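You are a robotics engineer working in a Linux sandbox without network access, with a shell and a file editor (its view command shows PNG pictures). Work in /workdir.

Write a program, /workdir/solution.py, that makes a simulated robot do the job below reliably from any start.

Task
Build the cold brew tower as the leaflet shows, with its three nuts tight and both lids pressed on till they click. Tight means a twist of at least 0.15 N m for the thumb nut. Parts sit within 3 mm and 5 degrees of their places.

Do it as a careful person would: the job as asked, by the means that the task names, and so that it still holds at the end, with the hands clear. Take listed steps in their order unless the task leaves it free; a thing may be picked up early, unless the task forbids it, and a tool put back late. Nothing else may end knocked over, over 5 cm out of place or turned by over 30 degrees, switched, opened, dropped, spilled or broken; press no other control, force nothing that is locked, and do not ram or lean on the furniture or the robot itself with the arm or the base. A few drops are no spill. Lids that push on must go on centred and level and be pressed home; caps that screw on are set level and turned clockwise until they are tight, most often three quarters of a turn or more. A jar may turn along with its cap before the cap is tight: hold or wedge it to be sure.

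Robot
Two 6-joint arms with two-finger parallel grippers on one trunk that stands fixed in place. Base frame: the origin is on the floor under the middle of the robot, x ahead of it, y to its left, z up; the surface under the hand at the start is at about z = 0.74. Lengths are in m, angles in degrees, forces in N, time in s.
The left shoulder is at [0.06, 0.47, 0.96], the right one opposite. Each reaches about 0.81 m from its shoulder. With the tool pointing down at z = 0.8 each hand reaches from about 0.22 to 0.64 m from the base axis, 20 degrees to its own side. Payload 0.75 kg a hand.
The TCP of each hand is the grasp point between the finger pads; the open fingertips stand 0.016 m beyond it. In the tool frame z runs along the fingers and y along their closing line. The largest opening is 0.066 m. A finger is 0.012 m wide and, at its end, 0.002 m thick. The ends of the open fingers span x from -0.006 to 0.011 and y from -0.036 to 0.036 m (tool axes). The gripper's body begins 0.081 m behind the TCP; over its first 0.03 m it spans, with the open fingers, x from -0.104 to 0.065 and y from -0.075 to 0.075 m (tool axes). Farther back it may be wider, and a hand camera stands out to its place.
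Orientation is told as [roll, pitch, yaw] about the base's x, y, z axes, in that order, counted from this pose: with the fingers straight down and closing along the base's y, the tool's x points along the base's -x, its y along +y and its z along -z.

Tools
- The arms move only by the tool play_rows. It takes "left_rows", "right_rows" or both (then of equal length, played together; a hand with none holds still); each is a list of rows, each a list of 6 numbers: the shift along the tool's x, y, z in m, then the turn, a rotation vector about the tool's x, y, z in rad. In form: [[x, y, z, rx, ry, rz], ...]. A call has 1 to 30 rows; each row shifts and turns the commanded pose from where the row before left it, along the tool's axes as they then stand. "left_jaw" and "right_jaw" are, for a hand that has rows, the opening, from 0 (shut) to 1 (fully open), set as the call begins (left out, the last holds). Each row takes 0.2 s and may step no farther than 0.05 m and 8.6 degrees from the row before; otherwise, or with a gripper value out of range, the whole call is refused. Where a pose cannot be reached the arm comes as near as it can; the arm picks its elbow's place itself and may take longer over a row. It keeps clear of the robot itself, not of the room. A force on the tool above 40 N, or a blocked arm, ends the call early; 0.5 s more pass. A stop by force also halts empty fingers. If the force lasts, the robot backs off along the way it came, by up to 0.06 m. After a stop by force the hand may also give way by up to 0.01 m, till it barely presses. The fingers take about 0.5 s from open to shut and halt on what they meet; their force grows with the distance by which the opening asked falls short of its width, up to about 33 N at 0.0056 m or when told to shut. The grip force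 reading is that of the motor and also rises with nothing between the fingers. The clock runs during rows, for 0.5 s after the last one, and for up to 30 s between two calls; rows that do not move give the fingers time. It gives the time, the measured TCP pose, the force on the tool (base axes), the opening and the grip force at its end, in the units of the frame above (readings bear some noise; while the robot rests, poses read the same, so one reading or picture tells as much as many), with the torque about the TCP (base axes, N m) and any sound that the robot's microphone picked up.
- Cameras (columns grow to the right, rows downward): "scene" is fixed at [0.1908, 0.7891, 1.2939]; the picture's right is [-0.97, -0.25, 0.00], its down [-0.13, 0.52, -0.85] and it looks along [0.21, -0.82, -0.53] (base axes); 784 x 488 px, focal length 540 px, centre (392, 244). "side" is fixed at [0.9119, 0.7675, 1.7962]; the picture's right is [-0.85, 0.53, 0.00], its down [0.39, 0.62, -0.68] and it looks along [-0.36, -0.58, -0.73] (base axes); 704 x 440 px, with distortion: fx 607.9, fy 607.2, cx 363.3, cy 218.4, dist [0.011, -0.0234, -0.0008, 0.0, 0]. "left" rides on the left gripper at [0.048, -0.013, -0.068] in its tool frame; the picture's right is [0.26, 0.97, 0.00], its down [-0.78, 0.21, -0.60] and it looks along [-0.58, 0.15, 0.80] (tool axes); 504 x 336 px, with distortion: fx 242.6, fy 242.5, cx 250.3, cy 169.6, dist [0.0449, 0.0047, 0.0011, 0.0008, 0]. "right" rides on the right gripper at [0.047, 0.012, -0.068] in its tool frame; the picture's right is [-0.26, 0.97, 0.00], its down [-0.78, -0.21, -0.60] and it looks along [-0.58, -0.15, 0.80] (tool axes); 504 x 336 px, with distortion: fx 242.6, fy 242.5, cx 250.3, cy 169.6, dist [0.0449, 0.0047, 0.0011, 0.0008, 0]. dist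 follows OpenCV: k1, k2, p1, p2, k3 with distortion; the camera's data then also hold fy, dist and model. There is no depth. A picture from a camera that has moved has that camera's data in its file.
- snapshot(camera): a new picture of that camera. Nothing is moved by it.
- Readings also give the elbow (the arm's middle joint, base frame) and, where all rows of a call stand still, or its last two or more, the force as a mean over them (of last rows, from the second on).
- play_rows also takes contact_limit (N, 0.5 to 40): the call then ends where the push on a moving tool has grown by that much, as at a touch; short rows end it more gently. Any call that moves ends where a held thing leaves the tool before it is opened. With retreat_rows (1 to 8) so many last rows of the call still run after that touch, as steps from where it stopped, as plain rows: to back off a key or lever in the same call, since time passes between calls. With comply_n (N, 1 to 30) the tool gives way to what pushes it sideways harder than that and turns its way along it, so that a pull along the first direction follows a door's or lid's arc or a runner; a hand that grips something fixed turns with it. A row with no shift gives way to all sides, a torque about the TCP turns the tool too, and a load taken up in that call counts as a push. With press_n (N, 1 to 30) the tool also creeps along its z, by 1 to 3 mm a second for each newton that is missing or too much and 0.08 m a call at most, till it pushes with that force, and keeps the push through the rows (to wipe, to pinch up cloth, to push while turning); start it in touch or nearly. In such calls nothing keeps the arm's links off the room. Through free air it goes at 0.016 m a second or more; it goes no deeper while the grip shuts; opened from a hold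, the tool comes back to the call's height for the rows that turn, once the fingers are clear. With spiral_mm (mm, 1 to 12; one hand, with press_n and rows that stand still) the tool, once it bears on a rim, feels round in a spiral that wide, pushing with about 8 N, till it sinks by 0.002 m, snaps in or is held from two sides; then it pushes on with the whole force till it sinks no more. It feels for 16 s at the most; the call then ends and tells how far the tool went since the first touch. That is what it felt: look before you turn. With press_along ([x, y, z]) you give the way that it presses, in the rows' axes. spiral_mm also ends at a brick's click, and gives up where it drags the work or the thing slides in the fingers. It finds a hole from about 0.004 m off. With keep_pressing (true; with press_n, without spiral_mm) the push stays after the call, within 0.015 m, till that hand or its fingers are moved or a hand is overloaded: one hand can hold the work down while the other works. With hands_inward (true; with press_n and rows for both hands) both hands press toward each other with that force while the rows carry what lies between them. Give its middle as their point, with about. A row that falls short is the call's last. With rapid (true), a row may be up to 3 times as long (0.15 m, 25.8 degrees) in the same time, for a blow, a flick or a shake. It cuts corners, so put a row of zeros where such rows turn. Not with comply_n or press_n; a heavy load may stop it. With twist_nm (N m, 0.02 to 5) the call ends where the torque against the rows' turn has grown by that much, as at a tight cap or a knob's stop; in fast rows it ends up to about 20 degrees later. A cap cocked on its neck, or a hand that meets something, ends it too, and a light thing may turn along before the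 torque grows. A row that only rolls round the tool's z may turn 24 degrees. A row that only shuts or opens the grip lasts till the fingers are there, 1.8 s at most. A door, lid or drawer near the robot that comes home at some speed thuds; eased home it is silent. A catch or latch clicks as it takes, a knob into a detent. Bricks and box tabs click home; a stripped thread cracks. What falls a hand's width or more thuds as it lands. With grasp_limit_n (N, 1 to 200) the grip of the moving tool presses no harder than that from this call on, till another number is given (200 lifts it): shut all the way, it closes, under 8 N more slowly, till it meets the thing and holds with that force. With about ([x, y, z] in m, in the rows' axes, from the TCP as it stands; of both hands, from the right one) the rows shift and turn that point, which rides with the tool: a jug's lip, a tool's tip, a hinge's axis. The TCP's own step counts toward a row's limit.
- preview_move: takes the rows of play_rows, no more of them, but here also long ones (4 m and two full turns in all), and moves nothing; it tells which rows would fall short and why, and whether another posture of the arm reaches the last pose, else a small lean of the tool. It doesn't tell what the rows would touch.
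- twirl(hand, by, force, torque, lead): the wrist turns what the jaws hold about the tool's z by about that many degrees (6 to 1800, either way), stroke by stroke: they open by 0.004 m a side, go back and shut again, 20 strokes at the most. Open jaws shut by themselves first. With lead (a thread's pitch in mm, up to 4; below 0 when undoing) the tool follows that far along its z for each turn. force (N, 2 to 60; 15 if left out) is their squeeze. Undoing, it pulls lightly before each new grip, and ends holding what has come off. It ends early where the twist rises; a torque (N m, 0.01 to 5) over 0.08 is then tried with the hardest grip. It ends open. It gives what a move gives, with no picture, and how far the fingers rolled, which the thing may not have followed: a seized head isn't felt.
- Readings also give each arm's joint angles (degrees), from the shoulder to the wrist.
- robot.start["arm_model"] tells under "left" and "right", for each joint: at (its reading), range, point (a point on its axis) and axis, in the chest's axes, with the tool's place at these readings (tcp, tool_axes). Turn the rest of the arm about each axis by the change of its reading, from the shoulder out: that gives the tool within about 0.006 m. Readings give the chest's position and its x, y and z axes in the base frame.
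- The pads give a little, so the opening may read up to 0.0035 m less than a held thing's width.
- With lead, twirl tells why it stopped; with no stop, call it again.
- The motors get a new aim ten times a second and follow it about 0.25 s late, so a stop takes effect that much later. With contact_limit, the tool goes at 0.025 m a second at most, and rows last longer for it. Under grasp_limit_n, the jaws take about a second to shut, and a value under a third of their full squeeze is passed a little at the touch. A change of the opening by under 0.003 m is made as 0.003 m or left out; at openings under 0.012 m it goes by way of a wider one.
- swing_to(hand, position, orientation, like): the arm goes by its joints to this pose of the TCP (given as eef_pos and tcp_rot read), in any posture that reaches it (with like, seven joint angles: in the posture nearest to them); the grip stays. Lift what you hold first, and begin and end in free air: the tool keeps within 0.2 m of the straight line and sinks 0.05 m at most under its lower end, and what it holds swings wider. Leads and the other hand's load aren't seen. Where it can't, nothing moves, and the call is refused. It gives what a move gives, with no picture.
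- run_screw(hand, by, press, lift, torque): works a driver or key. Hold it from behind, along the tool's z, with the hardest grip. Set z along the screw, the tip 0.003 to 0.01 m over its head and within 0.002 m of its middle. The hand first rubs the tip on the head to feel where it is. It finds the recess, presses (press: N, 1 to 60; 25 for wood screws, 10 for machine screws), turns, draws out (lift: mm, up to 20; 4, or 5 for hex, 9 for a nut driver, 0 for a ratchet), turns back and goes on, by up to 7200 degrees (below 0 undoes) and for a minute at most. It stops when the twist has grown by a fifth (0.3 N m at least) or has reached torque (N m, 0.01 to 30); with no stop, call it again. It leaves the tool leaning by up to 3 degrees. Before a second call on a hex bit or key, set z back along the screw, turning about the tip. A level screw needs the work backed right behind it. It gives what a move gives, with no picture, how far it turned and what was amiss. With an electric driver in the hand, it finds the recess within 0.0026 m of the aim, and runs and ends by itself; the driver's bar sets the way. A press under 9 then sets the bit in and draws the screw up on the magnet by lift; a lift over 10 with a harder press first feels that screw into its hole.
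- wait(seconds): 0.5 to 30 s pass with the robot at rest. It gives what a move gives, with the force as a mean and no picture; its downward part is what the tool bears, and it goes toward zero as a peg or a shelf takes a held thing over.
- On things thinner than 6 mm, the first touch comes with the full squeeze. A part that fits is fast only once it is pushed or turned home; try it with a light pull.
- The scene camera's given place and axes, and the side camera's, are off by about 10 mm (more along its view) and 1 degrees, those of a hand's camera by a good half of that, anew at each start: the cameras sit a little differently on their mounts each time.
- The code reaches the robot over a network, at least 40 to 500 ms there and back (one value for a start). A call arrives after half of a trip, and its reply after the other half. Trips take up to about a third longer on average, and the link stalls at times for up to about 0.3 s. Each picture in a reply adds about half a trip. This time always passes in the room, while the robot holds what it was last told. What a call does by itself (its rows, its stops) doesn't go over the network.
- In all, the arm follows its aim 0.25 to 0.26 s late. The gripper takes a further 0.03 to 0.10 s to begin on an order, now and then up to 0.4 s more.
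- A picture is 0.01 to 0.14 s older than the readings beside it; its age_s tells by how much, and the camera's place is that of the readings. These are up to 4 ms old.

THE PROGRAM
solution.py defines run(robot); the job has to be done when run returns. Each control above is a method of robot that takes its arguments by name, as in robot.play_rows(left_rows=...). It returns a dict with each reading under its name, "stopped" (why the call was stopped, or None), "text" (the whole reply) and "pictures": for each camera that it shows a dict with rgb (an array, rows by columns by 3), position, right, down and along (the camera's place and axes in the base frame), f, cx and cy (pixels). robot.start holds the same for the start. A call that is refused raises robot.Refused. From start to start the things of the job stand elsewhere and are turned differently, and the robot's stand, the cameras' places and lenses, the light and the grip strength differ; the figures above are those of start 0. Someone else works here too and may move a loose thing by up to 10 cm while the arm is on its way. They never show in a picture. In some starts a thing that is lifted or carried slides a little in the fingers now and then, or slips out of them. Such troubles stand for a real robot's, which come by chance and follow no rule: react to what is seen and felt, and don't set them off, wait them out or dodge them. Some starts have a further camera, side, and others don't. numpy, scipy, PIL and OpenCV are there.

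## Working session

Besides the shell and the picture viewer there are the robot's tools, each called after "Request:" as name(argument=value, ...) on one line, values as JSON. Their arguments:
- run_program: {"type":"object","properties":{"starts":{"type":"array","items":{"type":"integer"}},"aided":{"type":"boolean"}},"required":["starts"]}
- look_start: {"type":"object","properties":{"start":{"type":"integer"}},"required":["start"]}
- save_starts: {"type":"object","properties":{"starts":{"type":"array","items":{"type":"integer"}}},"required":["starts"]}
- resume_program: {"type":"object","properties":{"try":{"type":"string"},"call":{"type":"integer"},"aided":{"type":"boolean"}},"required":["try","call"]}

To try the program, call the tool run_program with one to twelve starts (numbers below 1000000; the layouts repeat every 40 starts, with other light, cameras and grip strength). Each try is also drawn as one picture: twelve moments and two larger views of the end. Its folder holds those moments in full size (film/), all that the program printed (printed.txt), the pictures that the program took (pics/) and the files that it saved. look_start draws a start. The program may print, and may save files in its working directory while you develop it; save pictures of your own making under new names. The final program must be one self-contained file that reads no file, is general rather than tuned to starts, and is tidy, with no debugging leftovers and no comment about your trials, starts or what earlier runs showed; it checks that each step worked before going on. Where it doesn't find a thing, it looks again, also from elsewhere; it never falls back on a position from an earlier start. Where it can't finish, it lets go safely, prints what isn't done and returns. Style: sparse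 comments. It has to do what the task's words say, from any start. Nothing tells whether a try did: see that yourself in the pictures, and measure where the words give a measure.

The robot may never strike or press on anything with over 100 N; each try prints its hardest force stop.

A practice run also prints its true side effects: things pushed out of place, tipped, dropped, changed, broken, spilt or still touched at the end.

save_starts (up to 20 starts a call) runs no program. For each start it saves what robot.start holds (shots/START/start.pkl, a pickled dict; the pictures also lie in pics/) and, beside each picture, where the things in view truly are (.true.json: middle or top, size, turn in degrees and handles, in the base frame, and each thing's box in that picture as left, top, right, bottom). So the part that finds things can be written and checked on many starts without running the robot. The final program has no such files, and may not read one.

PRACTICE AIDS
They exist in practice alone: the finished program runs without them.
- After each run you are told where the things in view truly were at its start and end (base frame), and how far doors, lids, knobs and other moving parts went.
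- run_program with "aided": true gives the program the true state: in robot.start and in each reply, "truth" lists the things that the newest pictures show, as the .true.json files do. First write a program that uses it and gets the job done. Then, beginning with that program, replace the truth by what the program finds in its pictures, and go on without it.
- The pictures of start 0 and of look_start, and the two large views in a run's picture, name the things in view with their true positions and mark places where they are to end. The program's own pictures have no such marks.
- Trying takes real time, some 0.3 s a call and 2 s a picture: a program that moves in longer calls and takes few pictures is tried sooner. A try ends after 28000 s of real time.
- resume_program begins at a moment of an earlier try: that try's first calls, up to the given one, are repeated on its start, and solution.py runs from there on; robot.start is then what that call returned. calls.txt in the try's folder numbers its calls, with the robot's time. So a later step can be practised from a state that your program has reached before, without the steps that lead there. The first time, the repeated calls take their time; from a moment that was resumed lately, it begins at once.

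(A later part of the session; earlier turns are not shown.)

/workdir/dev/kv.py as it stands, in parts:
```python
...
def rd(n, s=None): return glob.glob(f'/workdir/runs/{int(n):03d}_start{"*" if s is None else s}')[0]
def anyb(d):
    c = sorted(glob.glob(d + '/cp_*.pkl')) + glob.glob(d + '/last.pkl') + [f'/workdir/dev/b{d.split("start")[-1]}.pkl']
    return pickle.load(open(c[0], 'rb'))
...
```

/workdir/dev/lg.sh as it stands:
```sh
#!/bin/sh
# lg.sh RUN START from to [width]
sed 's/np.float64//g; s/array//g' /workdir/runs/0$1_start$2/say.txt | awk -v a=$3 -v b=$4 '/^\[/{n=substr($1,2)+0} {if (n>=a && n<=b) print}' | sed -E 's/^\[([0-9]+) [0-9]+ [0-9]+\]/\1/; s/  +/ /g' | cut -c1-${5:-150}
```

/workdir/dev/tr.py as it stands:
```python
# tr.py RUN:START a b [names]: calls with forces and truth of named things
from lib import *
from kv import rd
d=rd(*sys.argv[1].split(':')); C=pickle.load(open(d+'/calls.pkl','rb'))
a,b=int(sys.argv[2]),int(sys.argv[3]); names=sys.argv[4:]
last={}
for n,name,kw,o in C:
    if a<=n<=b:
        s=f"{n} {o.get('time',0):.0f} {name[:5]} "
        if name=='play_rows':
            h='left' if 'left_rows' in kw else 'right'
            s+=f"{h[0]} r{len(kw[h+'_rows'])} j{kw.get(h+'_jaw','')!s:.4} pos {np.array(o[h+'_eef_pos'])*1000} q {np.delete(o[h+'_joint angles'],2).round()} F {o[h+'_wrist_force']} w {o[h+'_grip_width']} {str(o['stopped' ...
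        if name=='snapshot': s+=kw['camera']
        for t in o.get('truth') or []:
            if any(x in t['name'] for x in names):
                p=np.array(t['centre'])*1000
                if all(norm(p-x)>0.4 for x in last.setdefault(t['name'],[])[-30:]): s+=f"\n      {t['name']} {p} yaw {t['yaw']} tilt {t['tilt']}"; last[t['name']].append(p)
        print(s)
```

```bash
cd /workdir; dev/lg.sh 24 57 93 290 170; python3 dev/tr.py 24:57 140 199 coaster base | cut -c1-190
```

```text
93 stock 2.0 doubt [] wanted found 20
93 CHECKPOINT 0
93 ===== coaster
97 inspect base 1.19 [-0.26 0.47 -0.64] [439.9 -29.71 738.66]
97 stand [439.9 -29.71 738.66] -34.5 to [360. -20. 739.3]
97 slide [(1.18), (1.25)]
102 tower 0.81 286 [-0.12 0.67 -0.79] [-0.06 0.14 0.32] 0.15 [('l', (0.1))]
104 post left 5.5
109 tower 0.88 394 [-0.19 -1.43 1.35] [ 0.23 0.19 -0.42] 0.37 [('r', (0.1))]
111 post right 5.5
126 inspect base 0.96 [ 6.22 -0.81 2.14] [366.22 -20.81 740.8 ]
126 stand [366.22 -20.81 740.8 ] -4.4 to [360. -20. 739.3]
130 inspect coaster 0.84 [ 0.73 1.15 -0.98] [ 330.07 -218.96 744.58]
130 plan coaster right 0.57 (0.0, 55, ([ 65., 47., 97., -43., 79., 150.]))
136 last look 0.62 187 0.83 [-0.34 -0.17 0.92]
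142 grip 57.1 [ 0.48 -0.41 1.32]
144 in hand 1 0.73 182 pad [ 1.34 -1.43 -2.19] foot [ 1.04 -1.15 -2.2 ] [ 0.28 1.46 -0.35] 57.1
144 bring 1.02 [[32.0, 26.0, 79.0, 59.0, 77.0, -100.0], [32.0, 50.0, 86.0, 69.0, 63.0, -129.0]]
149 in hand 1 0.68 169 pad [ 0.24 -0.13 -0.06] foot [ 0.16 -0.19 -0.07] [ 0.2 -0.05 -0.3 ] 57.1
152 tower 0.87 483 [-2.24 1.45 -3.56] [ 0.24 0.36 -0.3 ] 0.43 [('r', (2.8)), ('l', (0.2))]
161 in hand 1 0.78 192 pad [-0.31 0.24 1.46] foot [ 0.2 -0.36 1.49] [-0.3 -3.13 0.44] 57.1
161 tower 0.87 1039 [ 0.31 0.79 -0.33] [0.03 0.01 0.18] 0.46 [('r', (4.9)), ('l', (0.9)), ('l', (1.5))]
161 mate 0.85 768 [ 0. -0. -0.01]
161 against 0.66 157 [-0.79 1.46 -2.34] [-0.54 0.53 0.74]
161 off [-1.1 5.68 13.22] 2.9 0.68
168 probed [0.01 0.13 4.29] [2.56 1.39 1.34] [-3.7 -2.5 4.1]
174 in hand 1 0.83 207 pad [-1.1 1.49 1.19] foot [-1.11 1.69 1.23] [-0.27 0.8 0.34] 57.1
174 tower 0.9 1006 [-0.87 1.13 0.35] [-0.06 0.07 -0.08] 0.49 [('r', (3.1)), ('l', (3.7)), ('l', (2.1))]
174 mate 0.89 787 [ 0. -0. -0.04]
174 against 0.68 151 [-1.87 2.69 -0.81] [-0.11 0.75 0.13]
174 in? [3.99 2.2 1.21]
181 tower 0.88 223 [-2.06 1.93 -2.79] [ 0.07 -0.02 0.04] 0.51 [('l', (0.3))]
192 tower 0.9 856 [0.7 1.26 0.61] [ 0. 0.01 -0.42] 0.53 [('r', (2.8)), ('l', (1.2))]
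192 CHECK coaster 0.39 125 [-2.4 2.44 1.61] [-1.16 -0.87]
199 tower 0.9 1621 [ 0. 0.03 -0.05] [ 0.05 -0.04 0.09] 0.53 [('r', (0.1)), ('l', (0.1)), ('l', (1.0)), ('l', (1.1))]
199 CHECK coaster 0.42 265 [-1.26 2.12 1.68] [-1.39 -1.09]
199 TROUBLE Trouble("the coaster isn't in its place")
211 inspect base 1.21 [ 0.04 -1.43 1.72] [364.77 -19.8 739.86]
216 inspect base 1.06 [0.35 0.51 0.38] [365.12 -19.29 740.24]
216 stand [365.12 -19.29 740.24] -4.8 to [365.12 -19.29 740.24]
233 stock 0.16 doubt ['coaster'] wanted ['coaster'] found []
251 stock 0.25 doubt ['coaster'] wanted ['coaster'] found []
285 stock 2.0 doubt ['coaster'] wanted ['coaster'] found []
285 TROUBLE Trouble('the coaster is nowhere to be seen')
140 280 play_ r r2 j pos [ 325.8 -215.   769.7] q [ 65.  46.  96. -42.  80. 148.] F [-0.1, -3.2, 6.0] w 0.0655 
      tower base [365. -18. 858.] yaw 145.0 tilt 0
      cork coaster [ 331. -218.  751.] yaw -155.0 tilt 0
141 281 play_ r r2 j pos [ 325.6 -215.1  769.6] q [ 65.  46.  96. -42.  80. 148.] F [3.2, 1.7, 5.8] w 0.0653 
142 282 play_ r r1 j0.0 pos [ 324.6 -215.7  768.5] q [ 65.  47.  96. -42.  80. 148.] F [1.7, 2.2, 4.0] w 0.0571 
      cork coaster [ 329. -219.  751.] yaw -155.0 tilt 0
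143 285 play_ r r10 j pos [ 322.9 -217.1  836.5] q [ 65.  37.  99. -41.  86. 142.] F [2.3, 4.0, -3.2] w 0.0571 
      cork coaster [ 327. -220.  820.] yaw -155.0 tilt 2
144 0 snaps right
145 289 play_ r r9 j pos [ 290.9 -284.9 1017.5] q [ 65.   6. 108. -43. 102. 127.] F [1.6, 5.4, -0.6] w 0.0571 
      cork coaster [ 295. -287. 1002.] yaw -155.0 tilt 2
146 293 play_ r r17 j pos [ 293.8 -159.6  995.2] q [47. 15. 84. 11. 94. 12.] F [-3.4, -3.8, -1.8] w 0.0571 
      cork coaster [ 282. -165.  981.] yaw -60.0 tilt 70
147 297 play_ r r17 j pos [ 389.8  -68.3 1121.5] q [ 32.  24.  63.  58.  87. -87.] F [-2.5, -2.2, -0.1] w 0.0571 
      cork coaster [ 386.  -59. 1100.] yaw 20.0 tilt 2
148 299 play_ r r7 j pos [ 391.5  -67.9 1021.8] q [  32.   26.   78.   60.   78. -102.] F [0.7, 1.3, 2.7] w 0.0571 
      cork coaster [ 386.  -61. 1000.] yaw 21.0 tilt 2
149 0 snaps right
150 300 play_ l r1 j1.0 pos [ 332.7  531.4 1106.4] q [-12. -22. 104.  -1.  86.  -2.] F [-0.1, 0.6, -0.7] w 0.0658 
151 305 play_ l r22 j pos [411.1  26.2 850.1] q [ 38.  46.  70.  50.  66. -97.] F [-4.0, 3.5, 1.4] w 0.0658 
      cork coaster [386. -61. 998.] yaw 20.0 tilt 2
152 0 snaps left
153 307 play_ r r4 j pos [ 389.5  -66.5 1020.8] q [  32.   26.   79.   60.   78. -102.] F [6.8, 4.0, 0.2] w 0.0571 
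      cork coaster [384. -59. 999.] yaw 20.0 tilt 2
154 312 play_ r r18 j pos [390.2 -63.9 799.8] q [  32.   48.   86.   70.   64. -130.] F [-5.4, -3.1, 1.8] w 0.0571 
      cork coaster [383. -59. 778.] yaw 20.0 tilt 2
155 317 play_ l r5 j pos [410.2  24.9 837.3] q [  36.   48.   72.   57.   65. -105.] F [0.0, 0.6, 1.4] w 0.0658 
      cork coaster [384. -58. 778.] yaw 20.0 tilt 2
156 0 snaps left
157 321 play_ l r12 j pos [ 411.9   28.  1106.8] q [ 36.  38.  38.  49.  93. -69.] F [0.2, 0.8, -2.9] w 0.0658 
158 326 play_ l r18 j pos [ 283.7  -29.2 1063.1] q [ 73.  22.  64. -21.  71.  55.] F [3.2, -8.8, 1.4] w 0.0658 
      cork coaster [385. -58. 778.] yaw 20.0 tilt 2
159 328 play_ l r9 j pos [284.1 -28.5 885.3] q [ 73.  29.  87. -29.  43.  70.] F [0.1, -0.1, 2.0] w 0.0658 
160 0 snaps left
161 0 snaps right
162 331 play_ r r4 j pos [391.9 -65.1 795.7] q [  32.   48.   87.   69.   62. -131.] F [4.8, 3.1, -4.2] w 0.0571 
      cork coaster [386. -60. 774.] yaw 20.0 tilt 2
163 332 play_ r r2 j pos [391.2 -65.  792.4] q [  32.   48.   87.   69.   62. -130.] F [-4.9, -4.1, 2.1] w 0.0571 
      cork coaster [385. -61. 771.] yaw 20.0 tilt 1
164 333 play_ r r2 j pos [392.4 -65.3 792.3] q [  32.   48.   86.   68.   62. -131.] F [-2.2, -0.5, 2.1] w 0.0571 
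      cork coaster [386. -61. 770.] yaw 21.0 tilt 2
165 334 play_ r r2 j pos [390.8 -65.8 791.3] q [  32.   48.   87.   69.   62. -130.] F [1.7, 0.4, 1.6] w 0.0571 
      cork coaster [385. -61. 769.] yaw 20.0 tilt 1
166 335 play_ r r2 j pos [391.  -65.5 790.6] q [  32.   48.   87.   69.   62. -131.] F [-1.4, -2.6, 1.9] w 0.0571 
167 336 play_ r r2 j pos [391.9 -65.4 791.8] q [  32.   48.   86.   68.   62. -130.] F [-3.4, -1.4, 0.1] w 0.0571 
168 338 play_ r r4 j pos [394.2 -64.4 788.8] q [  32.   49.   86.   69.   62. -132.] F [-3.7, -2.5, 4.1] w 0.0571 
      cork coaster [388. -60. 767.] yaw 21.0 tilt 2
169 0 snaps left
170 341 play_ l r9 j pos [ 282.2  -26.8 1063.6] q [ 73.  22.  65. -21.  72.  55.] F [-0.6, 0.3, -2.3] w 0.0658 
171 345 play_ l r18 j pos [ 411.4   26.5 1107.6] q [ 36.  38.  38.  49.  93. -68.] F [-4.1, 3.5, -2.0] w 0.0658 
      cork coaster [389. -60. 767.] yaw 20.0 tilt 2
172 348 play_ l r12 j pos [411.7  27.2 839.2] q [  36.   48.   72.   57.   66. -105.] F [1.1, -0.6, 1.9] w 0.0658 
173 0 snaps left
174 0 snaps right
175 351 play_ r r1 j1.0 pos [395.5 -65.  786.6] q [  32.   49.   86.   69.   61. -132.] F [2.3, 1.5, -0.6] w 0.0661 
      cork coaster [389. -60. 766.] yaw 20.0 tilt 0
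176 352 play_ r r4 j pos [395.7 -66.  799.3] q [  32.   47.   87.   69.   62. -131.] F [4.7, 3.7, -4.5] w 0.0661 
177 357 play_ r r17 j pos [ 393.2  -68.9 1011. ] q [  32.   26.   80.   59.   76. -103.] F [-0.7, -0.4, -2.0] w 0.0661 
178 362 play_ r r22 j pos [ 334.4 -525.1 1103.9] q [-12. -22. 105.   1.  86.  -2.] F [3.7, -0.5, 2.4] w 0.0661 
179 363 play_ l r1 j0.24 pos [410.8  28.5 836.2] q [  36.   48.   72.   57.   65. -105.] F [-3.0, 2.2, 1.6] w 0.0157 
180 365 play_ l r6 j pos [421.4  66.2 829.7] q [  33.   49.   69.   48.   72. -113.] F [-5.4, 4.1, 1.5] w 0.0157 
181 0 snaps left
182 367 play_ l r7 j pos [421.1  67.1 777.7] q [  33.   55.   69.   49.   69. -117.] F [-5.9, 3.5, 2.7] w 0.0157 
183 368 play_ l r2 j pos [421.   67.5 777.9] q [  33.   55.   69.   49.   69. -117.] F [6.1, -4.4, -2.0] w 0.0157 
184 369 play_ l r2 j pos [419.6  68.5 778.1] q [  33.   54.   69.   49.   69. -118.] F [6.1, -4.0, -2.7] w 0.0157 
185 373 play_ l r15 j pos [384.4  16.6 778.6] q [  40.   55.   68.   51.   65. -112.] F [-3.9, 4.2, 1.9] w 0.0157 
186 376 play_ l r9 j pos [418.   68.4 779.3] q [  33.   54.   70.   49.   69. -117.] F [6.0, -4.6, -2.7] w 0.0157 
187 378 play_ l r7 j pos [416.5  69.2 827.7] q [  33.   48.   70.   48.   72. -112.] F [3.3, -2.0, -2.5] w 0.0157 
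188 382 play_ r r20 j pos [ 369.8 -100.6  852.2] q [  35.   28.  104.   57.   48. -102.] F [-3.7, -3.6, 1.4] w 0.0661 
189 0 snaps right
190 384 play_ l r1 j1.0 pos [416.6  69.4 829.2] q [  33.   48.   71.   48.   72. -112.] F [4.1, -3.0, -2.3] w 0.0661 
191 386 play_ l r6 j pos [404.7  50.2 806.1] q [  33.   57.   63.   56.   80. -117.] F [-6.4, 3.8, 1.1] w 0.0661 
192 0 snaps left
193 0 snaps left
194 390 play_ l r5 j pos [403.2  50.1 846.7] q [  33.   53.   64.   56.   82. -114.] F [7.2, -4.1, -2.9] w 0.0661 
195 394 play_ l r17 j pos [421.5 115.  856.3] q [ 46.  21. 112. -18.   9.  -7.] F [5.0, -3.3, -2.5] w 0.0661 
196 396 swing 
197 397 play_ l r6 j pos [300.1  87.7 904.6] q [ 51.   8. 132. -50. -21.  39.] F [3.8, -2.9, -2.4] w 0.0661 
198 399 play_ l r7 j pos [325.1  54.2 807.7] q [ 51.  30. 124. -33. -32.  19.] F [-1.6, 2.2, 2.2] w 0.0661 
199 0 snaps left
```

```bash
cd /workdir; dev/lg.sh 24 56 392 585 170; echo; dev/lg.sh 24 53 247 370 170; cat runs/024_start56/printed.txt | tail -20
```

```text
392 tower 0.82 1063 [ 2.09 0.18 -2.73] [-0.02 0.09 0.31] 0.38 [('l', (1.6)), ('r', (3.0))]
392 CHECK beaker 0.48 209 [ 1.71 0.94 -0.39] [ 0.66 -0.47]
392 CHECKPOINT 2
392 ===== brown lid
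404 inspect brown lid 1.33 [ 0.28 -0.12 -1.64] [ 375.21 -367.52 744.91]
404 plan brown lid right 0.57 (0.0155, 9, ([ 19., 25., 118., -8., 44., 146.]))
408 last look 0.17 26 0.89 [ 0.03 0.01 -0.03]
408 TROUBLE Trouble('the brown lid has moved')
417 tower 0.84 733 [-1.41 0.61 -0.36] [ 0.08 -0.05 -0.29] 0.43 [('l', (0.5)), ('r', (2.4))]
417 tower 0.84 735 [-0.02 -0.01 0.04] [-0. 0.01 0.01] 0.43 [('l', (0.0)), ('r', (0.4))]
417 tower 0.85 736 [-0. -0. 0.01] [ 0. -0. 0.] 0.43 [('l', (0.0)), ('r', (0.1))]
421 inspect brown lid 0.05 [ 0.97 -0.37 0.03] [ 376.18 -367.89 744.94]
435 stock 0.16 doubt ['brown lid'] wanted ['brown lid'] found [('brown lid', [421.0, -341.0, 744.0])]
445 inspect brown lid 1.33 [-1.14 -1.26 0.84] [ 419.6 -342.18 744.58]
445 plan brown lid right 0.58 (0.0155, 9, ([ 21., 24., 120., 1., 27., -3.]))
449 last look 0.98 149 1.11 [0.21 0.13 0.16]
455 grip 15.5 [2.42 2.52 6.55]
456 TROUBLE Trouble("the brown lid wasn't caught")
465 tower 0.84 775 [ 0.03 0.55 -0.17] [ 0.05 0. -0.08] 0.48 [('l', (0.1)), ('r', (3.2))]
465 tower 0.84 774 [-0.02 -0.02 0.07] [0. 0.01 0.02] 0.48 [('l', (0.0)), ('r', (0.3))]
465 tower 0.84 772 [-0. 0. 0.01] [0. 0. 0.] 0.49 [('l', (0.0)), ('r', (0.0))]
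469 inspect brown lid 0.93 [ 3.14 0.83 -0.05] [ 422.96 -341.21 744.69]
469 plan brown lid right 0.58 (0.0155, 9, ([ 21., 24., 119., 1., 27., -3.]))
473 last look 0.98 150 0.9 [-0.61 -0.94 0.32]
478 grip 17.8 [ 1.84 -0.96 4.55]
479 ODD play_rows {'stopped': 'stopped in row 4 (right hand): the held thing left the tool; the commanded pose is now the measured one', 'stopped in row 4 (right hand)': 
479 DROPPED brown lid [ 422.7 -343.26 769.21] 0.0 stopped in row 4 (right hand): the held thing left the tool; the commanded pose is now the measured one
479 TROUBLE Halted('the brown lid has slipped from the fingers')
489 tower 0.81 745 [-0.15 0.26 0.16] [0.05 0.08 0.04] 0.57 [('l', (0.3)), ('r', (2.8))]
489 tower 0.82 751 [-0.01 -0.01 0.05] [0. 0.01 0.01] 0.58 [('l', (0.7)), ('r', (0.8))]
489 tower 0.82 752 [ 0.01 -0.02 0. ] [-0.02 -0.01 0.01] 0.56 [('l', (0.1)), ('r', (0.1))]
503 stock 0.16 doubt ['brown lid'] wanted ['brown lid'] found [('brown lid', [422.0, -347.0, 745.0])]
513 inspect brown lid 1.3 [-0.22 -0.92 -0.69] [ 422.26 -347.91 744.33]
513 plan brown lid right 0.58 (0.0155, 9, ([ 21., 24., 120., -1., 27., 4.]))
517 last look 0.99 152 1.06 [0.31 0.06 0.2 ]
522 grip 17.8 [ 2.37 -0.54 3.99]
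524 in hand 1 0.93 117 pad [3.8 0.49 2.15] foot [3.84 0.44 2.2 ] [ 0.13 0.41 -0.64] 17.8
524 bring 0.67 [[59.0, 29.0, 58.0, 2.0, 83.0, -5.0], [59.0, 36.0, 79.0, 2.0, 55.0, -6.0]]
527 in hand 1 0.85 104 pad [-0.02 -0.01 -0.58] foot [ 0.95 0.64 -0.73] [-1.05 -3.65 0.18] 17.8
533 tower 0.84 1064 [ 0.8 0.14 -0.59] [-0.05 -0.01 0.13] 0.51 [('r', (2.5)), ('l', (2.2)), ('l', (1.0))]
533 bring 0.41 [[55.0, 39.0, 39.0, 6.0, 104.0, -126.0], [55.0, 43.0, 67.0, 6.0, 74.0, -130.0]]
535 in hand 1 0.93 113 pad [-0.04 -0. 0.1 ] foot [-0.09 0.07 0.03] [-0.27 0.08 0.04] 17.8
543 tower 0.78 1034 [ 0.25 -0.16 -0.38] [-0.07 -0.08 -0.25] 0.41 [('r', (2.0)), ('l', (0.9)), ('l', (1.7))]
553 in hand 1 0.9 110 pad [ 0. 0.02 -0.02] foot [-0.02 0.09 -0.08] [-0.24 -0.02 0.02] 17.8
553 tower 0.8 981 [ 0.63 -0.49 0.14] [-0.01 -0.1 0.16] 0.37 [('r', (5.2)), ('l', (2.0)), ('l', (1.3))]
553 mate 0.45 238 [ 0.25 -0.01 -0.25]
553 against 0.62 159 [ 0.2 4.11 -3.69] [ 1.03 0.34 -0.12]
553 off [-1.48 6.36 13.35] 0.7 0.59
556 probed [-0.23 0.26 12.83] [ 0.01 0.44 -6.16] [0.3 1.1 3.3]
559 in hand 1 0.91 110 pad [ 0.17 -0.42 -0.11] foot [ 0.4 -0.2 -0.19] [-0.44 -0.93 0.06] 17.8
559 tower 0.82 674 [0.45 3.77 0.9 ] [-0.12 -0.11 -0.04] 0.24 [('r', (1.4)), ('l', (4.2))]
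559 mate 0.39 69 [ 0.1 -0.55 0.14]
559 against 0.76 71 [ 1.87 0.9 -0.88] [-0.28 0.15 0.03]
559 in? [ 2.48 -8.43 1.08]
560 lower -2 [0.66 0.05 1.2 ] [4.6 5.6 0.4]
569 tower 0.81 962 [ 1.43 1.57 -3.37] [-0.1 0.16 0.06] 0.19 [('l', (0.8)), ('r', (3.8))]
569 CHECK brown lid 0.84 195 [-0.34 0.5 0.57] [0.25 0.71]
569 press left 0.78 13
579 force 3 [0.96 0.12 0.42] [-1.2 3. 4.3] 
580 force 6 [0.98 0.03 0.11] [-0.9 1.5 8.2] 
581 ODD play_rows {'heard': 'snap'}
581 force 9 [ 0.98 0.15 -0.85] [-1.5 3.7 10.8] snap
583 CHECKPOINT 3
583 ===== sleeve

247 tower 0.69 889 [0.01 1.58 1.58] [-0.09 0.2 0.02] 0.09 [('l', (0.5)), ('r', (1.3))]
247 CHECK beaker 0.39 203 [ 0.87 -0. -1.35] [ 0.63 -0.74]
247 CHECKPOINT 2
247 ===== brown lid
256 inspect brown lid 1.11 [-0.02 0.94 -0.48] [ 372.01 -433.53 745.19]
256 plan brown lid right 0.6 (0.0155, 13, ([ -1., 21., 125., 14., 43., -144.]))
260 last look 0.03 4 0.7 [-0.03 0.04 -0.01]
260 TROUBLE Trouble('the brown lid has moved')
269 tower 0.76 661 [-0.12 -0.37 -0.01] [ 0.01 -0.06 0.11] 0.1 [('l', (1.3)), ('r', (0.2))]
269 tower 0.77 673 [0.01 0.05 0.03] [ 0.04 -0. -0.02] 0.07 [('l', (0.2)), ('r', (0.4))]
269 tower 0.77 671 [0.01 0.03 0. ] [ 0.02 -0.01 -0.01] 0.07 [('l', (0.0)), ('r', (0.2))]
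273 inspect brown lid 0.0 [-1.06 -0.84 -0.72] [ 370.95 -434.37 744.47]
287 stock 0.16 doubt ['brown lid'] wanted ['brown lid'] found [('brown lid', [437.0, -466.0, 745.0])]
294 inspect brown lid 1.15 [-0.61 0.49 0.58] [ 436.82 -465.09 745.48]
294 plan brown lid right 0.6 (0.0155, 13, ([ -6., 26., 116., 19., 42., -117.]))
301 last look 0.94 165 1.13 [ 0.17 0.35 -0.21]
308 grip 18.4 [-1.42 -0.24 -0.68]
310 in hand 1 0.89 121 pad [-1.19 1.26 -0.38] foot [-1.14 1.35 -0.33] [ 0.12 -0.1 -0.24] 18.4
310 bring 0.41 [[55.0, 22.0, 69.0, 1.0, 77.0, -3.0], [55.0, 31.0, 88.0, 1.0, 48.0, -3.0]]
313 in hand 1 0.72 99 pad [ 0.26 0.18 -0.41] foot [ 0.22 0.56 -0.41] [-0.02 -1.18 -0.02] 18.4
319 tower 0.78 875 [-0.06 -0.13 -0.05] [ 0.02 -0.02 -0.11] 0.08 [('r', (0.7)), ('l', (0.7)), ('l', (1.2))]
333 in hand 1 0.76 101 pad [ 0.02 -0.01 -0.07] foot [-0.04 0.26 -0.08] [-0.07 -0.87 0.02] 18.2
333 tower 0.77 804 [-0.64 0.09 0.23] [0.02 0.15 0.11] 0.08 [('r', (1.1)), ('l', (0.5)), ('l', (1.2))]
333 mate 0.35 147 [-0.26 0.13 -1.49]
333 against 0.68 119 [-0.55 1.05 1.38] [ 1.13 1.03 -0.21]
333 off [-0.6 -1.55 18.93] 1.3 0.34
340 probed [-0.45 -1.07 10.88] [ 0.24 0.5 -6.02] [0.4 0.6 2.2]
342 in hand 1 0.73 100 pad [ 0.14 -0.42 0.58] foot [-0.35 -0.38 0.19] [-1.47 -0.36 0.38] 18.2
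342 tower 0.75 440 [-0.69 1.02 0.87] [-0.06 -0.07 -0.1 ] 0.04 [('r', (1.0)), ('l', (1.3))]
342 mate 0.34 60 [-0.22 -0.01 0.31]
342 against 0.67 64 [-0.22 -0.4 0.38] [-0.3 0.07 0.06]
342 in? [ 0.37 -6.56 2.01]
343 lower -2 [ 0.73 -1.3 1.03] [-0.8 -2. 2.8]
352 tower 0.83 858 [-0.09 0.23 1. ] [ 0.16 -0.16 -0.01] 0.2 [('l', (0.6)), ('r', (0.7))]
352 CHECK brown lid 0.78 178 [-0.12 -1.23 0.95] [-0.1 1.17]
352 press right 0.88 13
364 force 3 [0.11 0.18 3.56] [0.5 0.7 2.2] 
365 force 6 [-0.69 -1.01 -0.48] [-0.2 0.9 4.6] 
366 force 9 [-0.55 -1.23 -0.75] [0.7 1.5 8.3] 
367 ODD play_rows {'heard': 'snap'}
367 force 12 [-0.38 -0.89 -1.79] [ 2.2 1.7 13.3] snap
369 CHECKPOINT 3
369 ===== sleeve
ack'): raise KeyboardInterrupt('dev cap')
                                                                                                                                                                                                    ^^^^^^^^^^^^^^^^^^^^^^^^^^^^^^^^^^
KeyboardInterrupt: dev cap

[1072 1992 2029] real 2029 cpu 243
```

```bash
cd /workdir; dev/lg.sh 24 61 477 680 170; grep -A14 "TROUBLE Traceback" runs/024_start61/say.txt | head -30; dev/lg.sh 24 61 1196 1345 170
```

```text
477 tower 0.75 808 [ 2.84 0.55 -0.15] [ 0.16 0.02 -0.22] 0.3 [('r', (1.5)), ('l', (1.2))]
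477 CHECK sleeve 0.95 174 [ 0.18 -0.22 0.63] [ 0.09 -0.03]
477 CHECKPOINT 6
477 ===== shelf
484 inspect shelf 1.02 [-0.03 -0.15 -0.77] [349.13 163.45 756.9 ]
484 plan shelf left 1.28 (0.042, 60, ([-23., 51., 90., -63., 73., 140.]))
490 last look 0.6 100 0.9 [-0.04 -0.03 0.22]
497 grip 52.0 [ 1.85 -1.78 4.33]
498 ODD play_rows {'stopped': 'stopped in row 5 (left hand): the held thing left the tool; the commanded pose is now the measured one', 'stopped in row 5 (left hand)': 't
498 DROPPED shelf [348.56 162.73 799.05] 0.0 stopped in row 5 (left hand): the held thing left the tool; the commanded pose is now the measured one
498 TROUBLE Halted('the shelf has slipped from the fingers')
508 tower 0.85 937 [-1.37 -0.39 -0.35] [-0.13 -0.08 -0.16] 0.16 [('l', (0.9)), ('r', (0.7))]
508 tower 0.85 940 [ 0.02 -0. -0. ] [ 0.01 -0.01 0.02] 0.15 [('l', (0.2)), ('r', (0.2))]
508 tower 0.85 940 [ 0. -0.01 -0. ] [-0. -0. 0.] 0.15 [('l', (0.1)), ('r', (0.1))]
523 stock 0.16 doubt ['shelf'] wanted ['shelf'] found [('shelf', [342.0, 164.0, 756.0])]
527 inspect shelf 1.1 [-0.29 -0.01 0.83] [341.7 164.33 757.11]
527 plan shelf left 1.28 (0.042, 60, ([-23., 51., 91., -63., 73., 141.]))
531 last look 0.58 99 1.0 [0.06 0.03 0.04]
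536 grip 52.0 [ 1.55 -1.81 4.27]
537 ODD play_rows {'stopped': 'stopped in row 10 (left hand): the held thing left the tool; the commanded pose is now the measured one', 'stopped in row 10 (left hand)': 
537 DROPPED shelf [340.72 163.93 825.66] 0.0 stopped in row 10 (left hand): the held thing left the tool; the commanded pose is now the measured one
537 TROUBLE Halted('the shelf has slipped from the fingers')
547 tower 0.83 910 [ 0.14 -0.91 0.17] [-0.04 -0.03 -0.02] 0.11 [('l', (0.5)), ('r', (0.5))]
547 tower 0.83 908 [ 0.01 0.02 -0.02] [ 0.01 -0. 0.01] 0.11 [('l', (0.1)), ('r', (0.1))]
547 tower 0.83 908 [ 0. 0.01 -0.02] [ 0.01 -0. -0. ] 0.11 [('l', (0.0)), ('r', (0.0))]
562 stock 0.16 doubt ['shelf'] wanted ['shelf'] found [('shelf', [334.0, 162.0, 757.0])]
566 inspect shelf 0.98 [-0.44 -0.33 0.51] [333.63 161.44 757.07]
566 plan shelf left 1.27 (0.042, 60, ([-23., 48., 98., -68., 68., 143.]))
570 last look 0.54 91 0.9 [ 0.16 -0.02 0.1 ]
576 grip 52.4 [ 1.13 -1.73 4.17]
578 in hand 1 0.6 21 pad [ 2.96 0.74 -0.26] foot [ 3.69 1.41 -0.1 ] [1.26 0.03 0.47] 52.0
578 bring 1.28 [[-77.0, 28.0, 81.0, 66.0, 63.0, -96.0], [-77.0, 40.0, 87.0, 77.0, 56.0, -117.0]]
579 ODD play_rows {'stopped': 'stopped in row 27 (left hand): the held thing left the tool; the commanded pose is now the measured one', 'heard': 'thud', 'stopped in row 
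579 DROPPED shelf [ 312.89 43.63 1263.58] 0.0 stopped in row 27 (left hand): the held thing left the tool; the commanded pose is now the measured one
579 TROUBLE Halted('the shelf has slipped from the fingers')
588 tower 0.82 870 [ 0.11 -0.38 0.19] [-0.03 0.04 -0.04] 0.13 [('l', (0.4)), ('r', (0.6))]
588 tower 0.82 871 [-0. 0. -0.01] [0. 0. 0.01] 0.14 [('l', (0.0)), ('r', (0.1))]
588 tower 0.82 871 [ 0. -0.01 -0.01] [-0.01 0. -0. ] 0.14 [('l', (0.0)), ('r', (0.0))]
605 stock 0.16 doubt ['shelf', 'nut'] wanted ['shelf', 'nut'] found [('shelf', [338.0, 88.0, 758.0])]
614 inspect shelf 0.94 [-0.26 -0.59 0.28] [338.01 87.59 758.56]
614 plan shelf left 1.28 (0.042, 60, ([-31., 50., 93., -77., 61., 137.]))
618 last look 0.55 92 0.73 [0.15 0.1 1.12]
624 grip 52.7 [ 0.12 -0.56 1.8 ]
626 in hand 1 0.83 91 pad [ 1.99 2.06 -0.61] foot [ 2.4 2.16 -1.91] [ 0.06 -2.43 1.68] 52.0
626 bring 1.27 [[-76.0, 27.0, 81.0, 63.0, 60.0, -96.0], [-76.0, 39.0, 88.0, 75.0, 53.0, -118.0]]
630 in hand 1 0.78 84 pad [-0.09 -0.22 -0.12] foot [-0.07 -0.21 -0.18] [-0.02 -0.01 0.07] 52.0
640 in hand 1 0.68 73 pad [ 0.04 0.04 -0.04] foot [-0.04 -0.04 -0.04] [-0.11 -0.11 -0.09] 52.0
640 tower 0.74 92 [ 0.38 0.65 -0.11] [ 0.01 -0. -0.17] 0.13 [('r', (0.4)), ('r', (1.6))]
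640 mate 0.83 95 [-0.03 -0.09 0.01]
640 against 0.69 236 [1.39 0.15 0.33] [-0.28 -0.06 -0.24]
640 off [ 1.43 -1.49 138.74] 0.8 1.26
642 probed [ -0.17 -0.19 124.37] [ 0.24 -0.97 -1.11] [-2. 1.6 4.8]
642 in? [ 0.88 -1.11 1.09]
650 in hand 1 0.8 89 pad [0.02 0.19 0.02] foot [-0.08 0.09 -0.01] [-0.22 0.14 -0.07] 52.0
650 tower 0.78 78 [1.08 0.2 0.45] [0.02 0.02 0.25] 0.16 [('r', (1.5)), ('r', (0.7))]
650 mate 0.87 66 [ 0.03 -0.06 0.02]
650 against 0.65 222 [1.23 0.56 0.25] [-0.52 0.25 -0.47]
650 off [ 2.84 0.39 132.96] 0.6 1.26
652 probed [ 0.22 -0.01 123.63] [-0.1 -1.58 -1.57] [-1.3 0.5 5. ]
652 in? [ 1.51 -1.57 0.97]
660 in hand 1 0.78 84 pad [ 0.03 -0.02 0.16] foot [-0.02 -0.08 0.07] [-0.06 -0.41 0.04] 52.0
660 tower 0.76 81 [1.21 0.62 0.05] [-0.01 0.02 0.24] 0.17 [('l', (0.4)), ('r', (0.2)), ('r', (1.5))]
660 mate 0.85 71 [ 0.06 0.04 -0.02]
660 against 0.7 240 [1.54 0.15 0.17] [-0.25 -0.02 -0.36]
660 off [ 2.44 -0.94 133.34] 0.9 1.25
667 probed [ -0.46 -0.31 123.26] [-0.11 0.11 -6.68] [-0.5 -1.5 0.9]
669 in hand 1 0.77 83 pad [-0.03 -0.05 0.12] foot [ 0.05 -0. 0.02] [ 0.04 -0.01 0.17] 52.0
669 tower 0.75 21 [ 0.89 0.22 -0. ] [-0. 0.02 0.48] 0.19 [('r', (0.5))]
669 mate 0.9 19 [ 0.07 0.11 -0. ]
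669 against 0.94 171 [ 1.37 -0.39 -0.49] [ 0.46 -0.12 0.39]
669 in? [ 0.82 -6.97 0.12]
670 lower 75 [-0.28 -1.43 2.32] [ 0.4 -0.8 1.3]
671 lower 37 [-0.93 -1.47 2.66] [ 1.7 -2.1 2.1]
672 lower -2 [-0.75 -1.26 2.11] [-0.2 -2.1 2.4]
680 tower 0.83 630 [ 1.77 -0.7 -0.95] [-0. -0.18 0.05] 0.04 [('r', (1.7)), ('l', (0.3))]
680 CHECK shelf 0.94 365 [0.31 0.16 1. ] [0.33 0.01]
680 CHECKPOINT 7
680 ===== cup
[1323 2943 4121] TROUBLE Traceback (most recent call last):
  File "solution.py", line 2168, in persist
    return action(*arguments)
  File "solution.py", line 2130, in screw
    self.travel(arm, joints(arm.hand, shifted(stroke[middle], nut.place + 0.03 * UP)))
    ~~~~~~~~~~~^^^^^^^^^^^^^^^^^^^^^^^^^^^^^^^^^^^^^^^^^^^^^^^^^^^^^^^^^^^^^^^^^^^^^^^
  File "solution.py", line 1203, in travel
    for corner in self.space(arm).route(arm.q, q)[1:]:
                  ~~~~~~~~~~~~~~~~~~~~~^^^^^^^^^^
  File "solution.py", line 297, in route
    ends = min(self.clearance(start), self.clearance(goal))
                                      ~~~~~~~~~~~~~~^^^^^^
  File "solution.py", line 275, in clearance
    tool, (shoulder, _, elbow, wrist, _, _), _ = links(self.hand, q)
                                                 ~~~~~^^^^^^^^^^^^^^
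--
[1344 2990 4161] TROUBLE Traceback (most recent call last):
  File "solution.py", line 2168, in persist
    return action(*arguments)
  File "solution.py", line 2130, in screw
    self.travel(arm, joints(arm.hand, shifted(stroke[middle], nut.place + 0.03 * UP)))
    ~~~~~~~~~~~^^^^^^^^^^^^^^^^^^^^^^^^^^^^^^^^^^^^^^^^^^^^^^^^^^^^^^^^^^^^^^^^^^^^^^^
  File "solution.py", line 1203, in travel
    for corner in self.space(arm).route(arm.q, q)[1:]:
                  ~~~~~~~~~~~~~~~~~~~~~^^^^^^^^^^
  File "solution.py", line 297, in route
    ends = min(self.clearance(start), self.clearance(goal))
                                      ~~~~~~~~~~~~~~^^^^^^
  File "solution.py", line 275, in clearance
    tool, (shoulder, _, elbow, wrist, _, _), _ = links(self.hand, q)
1196 tower 0.64 231 [-0.65 -0.49 0.22] [-0.2 0.03 1.97] 0.11 [('l', (0.3))]
1196 CHECK nut 0.74 81 [-0.46 -2.55 -0.97] [-0.5 -1.06]
1196 CHECKPOINT 14
1196 ===== nut
1202 inspect nut 1.04 [ 0.61 0.13 -0.82] [486.46 282.53 745.48]
1202 plan nut left 1.25 (0.0, 10, ([ -26., 43., 83., 7., 62., -144.]))
1207 last look 0.98 81 0.9 [-0.27 0.13 0.15]
1211 grip 23.8 [ 1.02 -0.76 0.82]
1213 in hand 1 0.84 61 pad [ 0.38 -0.08 1.79] foot [0.33 0.04 1.8 ] [-0. -0.85 0.01] 23.8
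1213 bring 1.14 [[-63.0, 35.0, 47.0, -0.0, 89.0, -2.0], [-63.0, 34.0, 53.0, -0.0, 83.0, -2.0]]
1216 in hand 1 0.78 57 pad [ 0.27 -0.31 0.33] foot [ 0.31 -0.34 0.33] [ 0.15 0.36 -0.02] 23.8
1218 tower 0.8 439 [ 0.98 -0.95 0.24] [ 0.02 -0.13 -2.01] 0.08 [('l', (0.4)), ('r', (1.4))]
1227 in hand 1 0.8 59 pad [ 0.23 -0.27 0.29] foot [ 0.27 -0.32 0.29] [ 0.12 0.41 -0.02] 23.8
1227 tower 0.73 538 [ 0.59 -0.47 -0.6 ] [-0.04 -0.1 -0.02] 0.18 [('l', (0.5)), ('r', (1.0)), ('r', (1.0))]
1227 mate 0.64 23 [-0.09 0.09 0.08]
1227 against 0.44 17 [ 0.61 -0.31 0.22] [ 0.05 -0.03 -0.01]
1227 off [ 1.1 1.76 16.76] 0.7 1.02
1230 probed [-0.2 0.13 6.62] [ 0.11 -0.99 2.36] [ 4.7 -7. 4.4]
1230 in? [1.01 2.36 0.79]
1239 in hand 1 0.81 60 pad [ 0.18 -0.24 0.22] foot [ 0.22 -0.32 0.22] [ 0.04 0.68 -0. ] 23.8
1239 tower 0.72 513 [ 0.55 -0.42 0.29] [-0.03 0.03 0.07] 0.17 [('l', (0.5)), ('r', (1.4)), ('r', (1.0))]
1239 mate 0.69 25 [0.12 0.08 0.19]
1239 against 0.57 26 [ 0.66 -0.53 -2.35] [-0.11 0.56 0.02]
1239 off [ 1.87 -1.22 11.51] 1.2 1.01
1241 probed [0.19 0.3 6.63] [ 0.45 -0.51 -0.08] [ 3.4 -6.9 3.8]
1247 in hand 1 0.81 60 pad [-0.12 0.1 -0.1 ] foot [-0.15 0.2 -0.1 ] [ 0.07 -0.7 -0.02] 23.8
1247 tower 0.73 528 [ 0.91 -0.22 -2.17] [ 0.04 -0.08 0.14] 0.21 [('l', (0.3)), ('r', (0.7)), ('r', (1.3))]
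1247 mate 0.72 23 [-0.01 -0.08 -0.44]
1247 against 0.67 30 [ 1.39 -2.49 -2.16] [-0.01 0.58 0. ]
1247 in? [3.41 0.14 0.93]
1256 in hand 1 0.84 62 pad [ 0.07 -0.12 0.01] foot [ 0.06 -0.07 0.01] [ 0.09 -0.39 -0.02] 23.8
1256 tower 0.72 513 [ 1.04 -2.57 -2.17] [-0.01 0.06 -0.23] 0.17 [('l', (0.2)), ('r', (1.4)), ('r', (0.8))]
1256 mate 0.64 23 [0.01 0.01 0.18]
1256 against 0.63 27 [ 0.46 -0.29 -2.11] [-0.14 0.42 0.03]
1256 off [ 0.04 -2.34 14.52] 0.2 0.99
1259 probed [-0.23 -0.03 7.26] [ 0.14 0.01 -0.04] [-0.5 -1.1 6.4]
1265 in hand 1 0.83 60 pad [ 0.06 -0.28 0.29] foot [ 0.12 -0.41 0.3 ] [ 0.02 1.08 -0. ] 23.8
1265 tower 0.71 505 [ 1.16 -0.65 -2.11] [-0.03 -0.11 0.11] 0.28 [('l', (0.4)), ('r', (0.7)), ('r', (1.0))]
1265 mate 0.69 22 [ 0.08 0. -0.3 ]
1265 against 0.62 28 [ 0.96 -1.27 -2.54] [-0.08 0.58 0.02]
1265 in? [2.61 0.07 1.25]
1273 in hand 1 0.85 62 pad [ 0.15 -0.26 0.08] foot [ 0.17 -0.26 0.08] [ 0.13 0. -0.03] 23.8
1273 tower 0.72 516 [ 0.75 -1.17 -2.53] [-0.02 -0.01 -0.22] 0.29 [('l', (0.3)), ('r', (1.4)), ('r', (0.7))]
1273 mate 0.69 25 [-0.2 -0.05 0.27]
1273 against 0.44 20 [-0.01 -0.49 -1.92] [-0.08 0.41 0.02]
1273 off [-0.49 -1.84 13.8 ] 2.0 0.87
1277 probed [-0.11 0.53 7.21] [ 0.48 -0.14 -0.02] [ 3. -4.5 5.9]
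1283 in hand 1 0.8 58 pad [-0.04 0. 0.09] foot [ 0.02 -0.12 0.1 ] [ 0. 1.02 -0. ] 23.8
1283 tower 0.74 500 [ 0.23 -0.44 -1.9 ] [ 0.03 -0.01 0.15] 0.29 [('l', (0.4)), ('r', (0.8)), ('r', (1.3))]
1283 mate 0.68 15 [ 0.04 -0.22 -0.35]
1283 against 0.64 29 [ 1.25 -1.12 -2.17] [-0.01 0.66 0. ]
1283 in? [2.95 0.52 0.92]
1291 in hand 1 0.84 60 pad [-0.07 -0.1 -0.07] foot [-0.13 -0.06 -0.08] [-0.23 -0.48 0.06] 23.8
1291 tower 0.71 551 [ 0.58 -0.63 -1.85] [0.01 0.04 0.15] 0.25 [('l', (0.6)), ('r', (1.0)), ('r', (1.3))]
1291 mate 0.72 26 [-0.14 0.37 0.19]
1291 against 0.84 37 [ 2.18 -1.74 -1.62] [-0.14 0.43 0.03]
1291 off [ 3.86 -3.17 14.84] 1.5 0.85
1294 probed [-0.42 0.15 7.56] [-0.11 0.1 -3.54] [ 0.5 -2.1 6.8]
1300 in hand 1 0.82 59 pad [ 0.09 -0.01 0.13] foot [ 0.13 -0.12 0.14] [-0. 0.92 -0. ] 23.8
1300 tower 0.72 557 [ 2.05 -2.05 -1.62] [-0.05 -0.01 -0.38] 0.28 [('l', (0.7)), ('r', (1.3)), ('r', (0.7))]
1300 mate 0.0 0 [0. 0. 0.]
1300 against 0.72 31 [ 1.4 -2.36 -1.78] [-0.08 0.44 0.02]
1300 in? [ 1.41 -3.31 1.03]
1301 lower -2 [-1.2 -0.62 1.34] [ 3.7 -8.7 1.7]
1301 start thread 95
1311 tower 0.83 524 [ 0.94 -1.93 -2.57] [0.08 0.25 1.43] 0.08 [('r', (0.4)), ('l', (0.2))]
1311 CHECK nut 0.81 79 [ 0.22 0. -0.59] [-0.07 0.55]
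1312 screw left 0 205 hold 1.08
1318 tower 0.76 471 [-0.02 -0.2 0.98] [ 0.13 -0.11 -1.12] 0.1 [('r', (0.1))]
1322 post right 17.0
1323 TROUBLE Traceback (most recent call last):
 File "solution.py", line 2168, in persist
 return action(*arguments)
 File "solution.py", line 2130, in screw
 self.travel(arm, joints(arm.hand, shifted(stroke[middle], nut.place + 0.03 * UP)))
 ~~~~~~~~~~~^^^^^^^^^^^^^^^^^^^^^^^^^^^^^^^^^^^^^^^^^^^^^^^^^^^^^^^^^^^^^^^^^^^^^^^
 File "solution.py", line 1203, in travel
 for corner in self.space(arm).route(arm.q, q)[1:]:
 ~~~~~~~~~~~~~~~~~~~~~^^^^^^^^^^
 File "solution.py", line 297, in route
 ends = min(self.clearance(start), self.clearance(goal))
 ~~~~~~~~~~~~~~^^^^^^
 File "solution.py", line 275, in clearance
 tool, (shoulder, _, elbow, wrist, _, _), _ = links(self.hand, q)
 ~~~~~^^^^^^^^^^^^^^
 File "solution.py", line 101, in links
 waist = turn(2, q[..., 0])
 ~^^^^^^^^
IndexError: too many indices for : is 0-dimensional, but 1 were indexed

1336 tower 0.84 1265 [-0.03 1.45 -0.67] [ 0.01 0.06 -0.18] 0.07 [('l', (0.7)), ('r', (1.3))]
1336 tower 0.84 1269 [-0.01 -0. -0. ] [-0. 0. 0.03] 0.07 [('l', (0.0)), ('r', (0.1))]
1336 tower 0.84 1271 [-0. 0. 0.] [0. 0. 0.] 0.07 [('l', (0.0)), ('r', (0.0))]
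1336 screw left 0 205 hold 1.08
1341 tower 0.73 481 [ 0.05 -1.35 0.69] [ 0.09 -0.02 0.23] 0.16 [('r', (0.1))]
1343 post right 17.0
1344 TROUBLE Traceback (most recent call last):
 File "solution.py", line 2168, in persist
 return action(*arguments)
 File "solution.py", line 2130, in screw
 self.travel(arm, joints(arm.hand, shifted(stroke[middle], nut.place + 0.03 * UP)))
 ~~~~~~~~~~~^^^^^^^^^^^^^^^^^^^^^^^^^^^^^^^^^^^^^^^^^^^^^^^^^^^^^^^^^^^^^^^^^^^^^^^
 File "solution.py", line 1203, in travel
 for corner in self.space(arm).route(arm.q, q)[1:]:
 ~~~~~~~~~~~~~~~~~~~~~^^^^^^^^^^
 File "solution.py", line 297, in route
 ends = min(self.clearance(start), self.clearance(goal))
 ~~~~~~~~~~~~~~^^^^^^
 File "solution.py", line 275, in clearance
 tool, (shoulder, _, elbow, wrist, _, _), _ = links(self.hand, q)
 ~~~~~^^^^^^^^^^^^^^
 File "solution.py", line 101, in links
 waist = turn(2, q[..., 0])
 ~^^^^^^^^
IndexError: too many indices for : is 0-dimensional, but 1 were indexed
```

```bash
cd /workdir; python3 dev/tr.py 24:56 445 456 lid | cut -c1-170; python3 dev/tr.py 24:56 516 524 lid | cut -c1-170; cd dev; python3 - <<'E'
from kv import *
for s in range(53,63):
    b=anyb(rd(24,s)); print(s,[ (a.hand[0],(a.fingers*1000).round(1).tolist()) for a in b.arms])
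E
python3 ks.py 24:56:449:last 24:56:517:last 24:56:524:hand 24:53:301:last 24:53:310:hand 24:56:473:last full=1
```

```text
445 0 snaps right
446 857 play_ r r1 j0.43 pos [ 430.  -306.7  831.6] q [ 32.  27. 100. -20.  63. 143.] F [-3.9, -2.1, 1.0] w 0.0289 
447 862 play_ r r21 j pos [ 412.1 -330.8  839.4] q [ 21.  14. 117.   1.  42.  -6.] F [4.2, 2.2, -1.7] w 0.0289 
448 864 play_ r r7 j pos [ 411.8 -331.6  791.1] q [ 21.  21. 119.   1.  33.  -6.] F [-0.2, 1.7, 1.8] w 0.0289 
449 0 snaps right
450 865 play_ r r2 j pos [ 413.4 -330.5  782.2] q [ 21.  22. 119.   1.  32.  -6.] F [-4.5, -1.0, 1.6] w 0.0289 
451 866 play_ r r2 j pos [ 413.5 -330.8  782.1] q [ 21.  22. 119.   1.  32.  -7.] F [-3.6, -0.6, 1.1] w 0.0289 
452 868 play_ r r4 j pos [ 414.8 -331.2  774.8] q [ 21.  24. 119.   1.  30.  -6.] F [-3.9, -2.2, 18.2] w 0.0289 
453 869 play_ r r2 j pos [ 415.5 -330.7  775.3] q [ 21.  24. 119.   1.  31.  -6.] F [-10.2, -4.0, 18.2] w 0.0289 
454 870 play_ r r2 j pos [ 415.7 -330.8  775.2] q [ 21.  24. 119.   1.  30.  -6.] F [-4.5, -2.3, 19.8] w 0.0289 
455 871 play_ r r1 j0.0 pos [ 415.7 -328.8  775.9] q [ 21.  23. 119.   1.  30.  -6.] F [-5.7, -1.6, 19.3] w 0.0155 
456 872 play_ r r1 j0.43 pos [ 414.6 -325.8  775.5] q [ 22.  24. 119.   1.  30.  -6.] F [-3.7, 0.4, 18.7] w 0.0285 
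516 994 play_ r r7 j pos [ 416.9 -336.5  790.4] q [ 21.  21. 118.  -1.  34.   1.] F [0.3, 1.4, 3.3] w 0.0289 
517 0 snaps right
518 995 play_ r r2 j pos [ 416.9 -336.8  781.4] q [ 21.  23. 119.  -1.  32.   1.] F [-0.3, 0.1, 2.9] w 0.0289 
519 997 play_ r r4 j pos [ 417.9 -336.3  774.6] q [ 21.  24. 119.  -1.  31.   1.] F [-4.7, -1.1, 15.3] w 0.0289 
520 998 play_ r r2 j pos [ 418.3 -336.2  774.5] q [ 21.  24. 119.  -0.  30.   1.] F [-6.2, -2.0, 18.1] w 0.0289 
521 999 play_ r r2 j pos [ 418.7 -336.1  774.3] q [ 21.  24. 119.  -0.  30.   1.] F [-13.7, -4.1, 19.5] w 0.0292 
522 1000 play_ r r1 j0.0 pos [ 419.9 -337.6  773.1] q [ 20.  24. 119.  -1.  30.   0.] F [-7.9, -2.1, 13.6] w 0.0178 
523 1002 play_ r r10 j pos [ 420.4 -339.   841.3] q [ 20.  14. 116.  -1.  42.   0.] F [-0.8, 0.3, -4.4] w 0.0178 
524 0 snaps right
53 [('l', [0.1, 1.8, -1.9]), ('r', [1.5, 0.3, -0.0])]
54 [('l', [-0.7, 0.2, -1.8]), ('r', [0.0, 1.1, -1.3])]
55 [('l', [-0.8, 1.9, -1.8]), ('r', [1.7, 1.3, -0.5])]
56 [('l', [-0.8, -0.5, -1.6]), ('r', [0.2, 1.5, -2.9])]
57 [('l', [-0.9, 0.5, 0.6]), ('r', [0.7, 0.9, -0.9])]
58 [('l', [-0.7, 0.4, -4.0]), ('r', [-0.2, 1.3, -2.9])]
59 [('l', [-0.9, 0.4, -3.4]), ('r', [0.5, 1.6, -3.1])]
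60 [('l', [0.6, -1.3, -0.1]), ('r', [0.1, -0.5, -1.1])]
61 [('l', [0.1, -1.0, -1.3]), ('r', [-0.5, -0.1, -1.1])]
62 [('l', [-0.5, 1.2, -1.5]), ('r', [1.4, 1.4, -2.1])]
```

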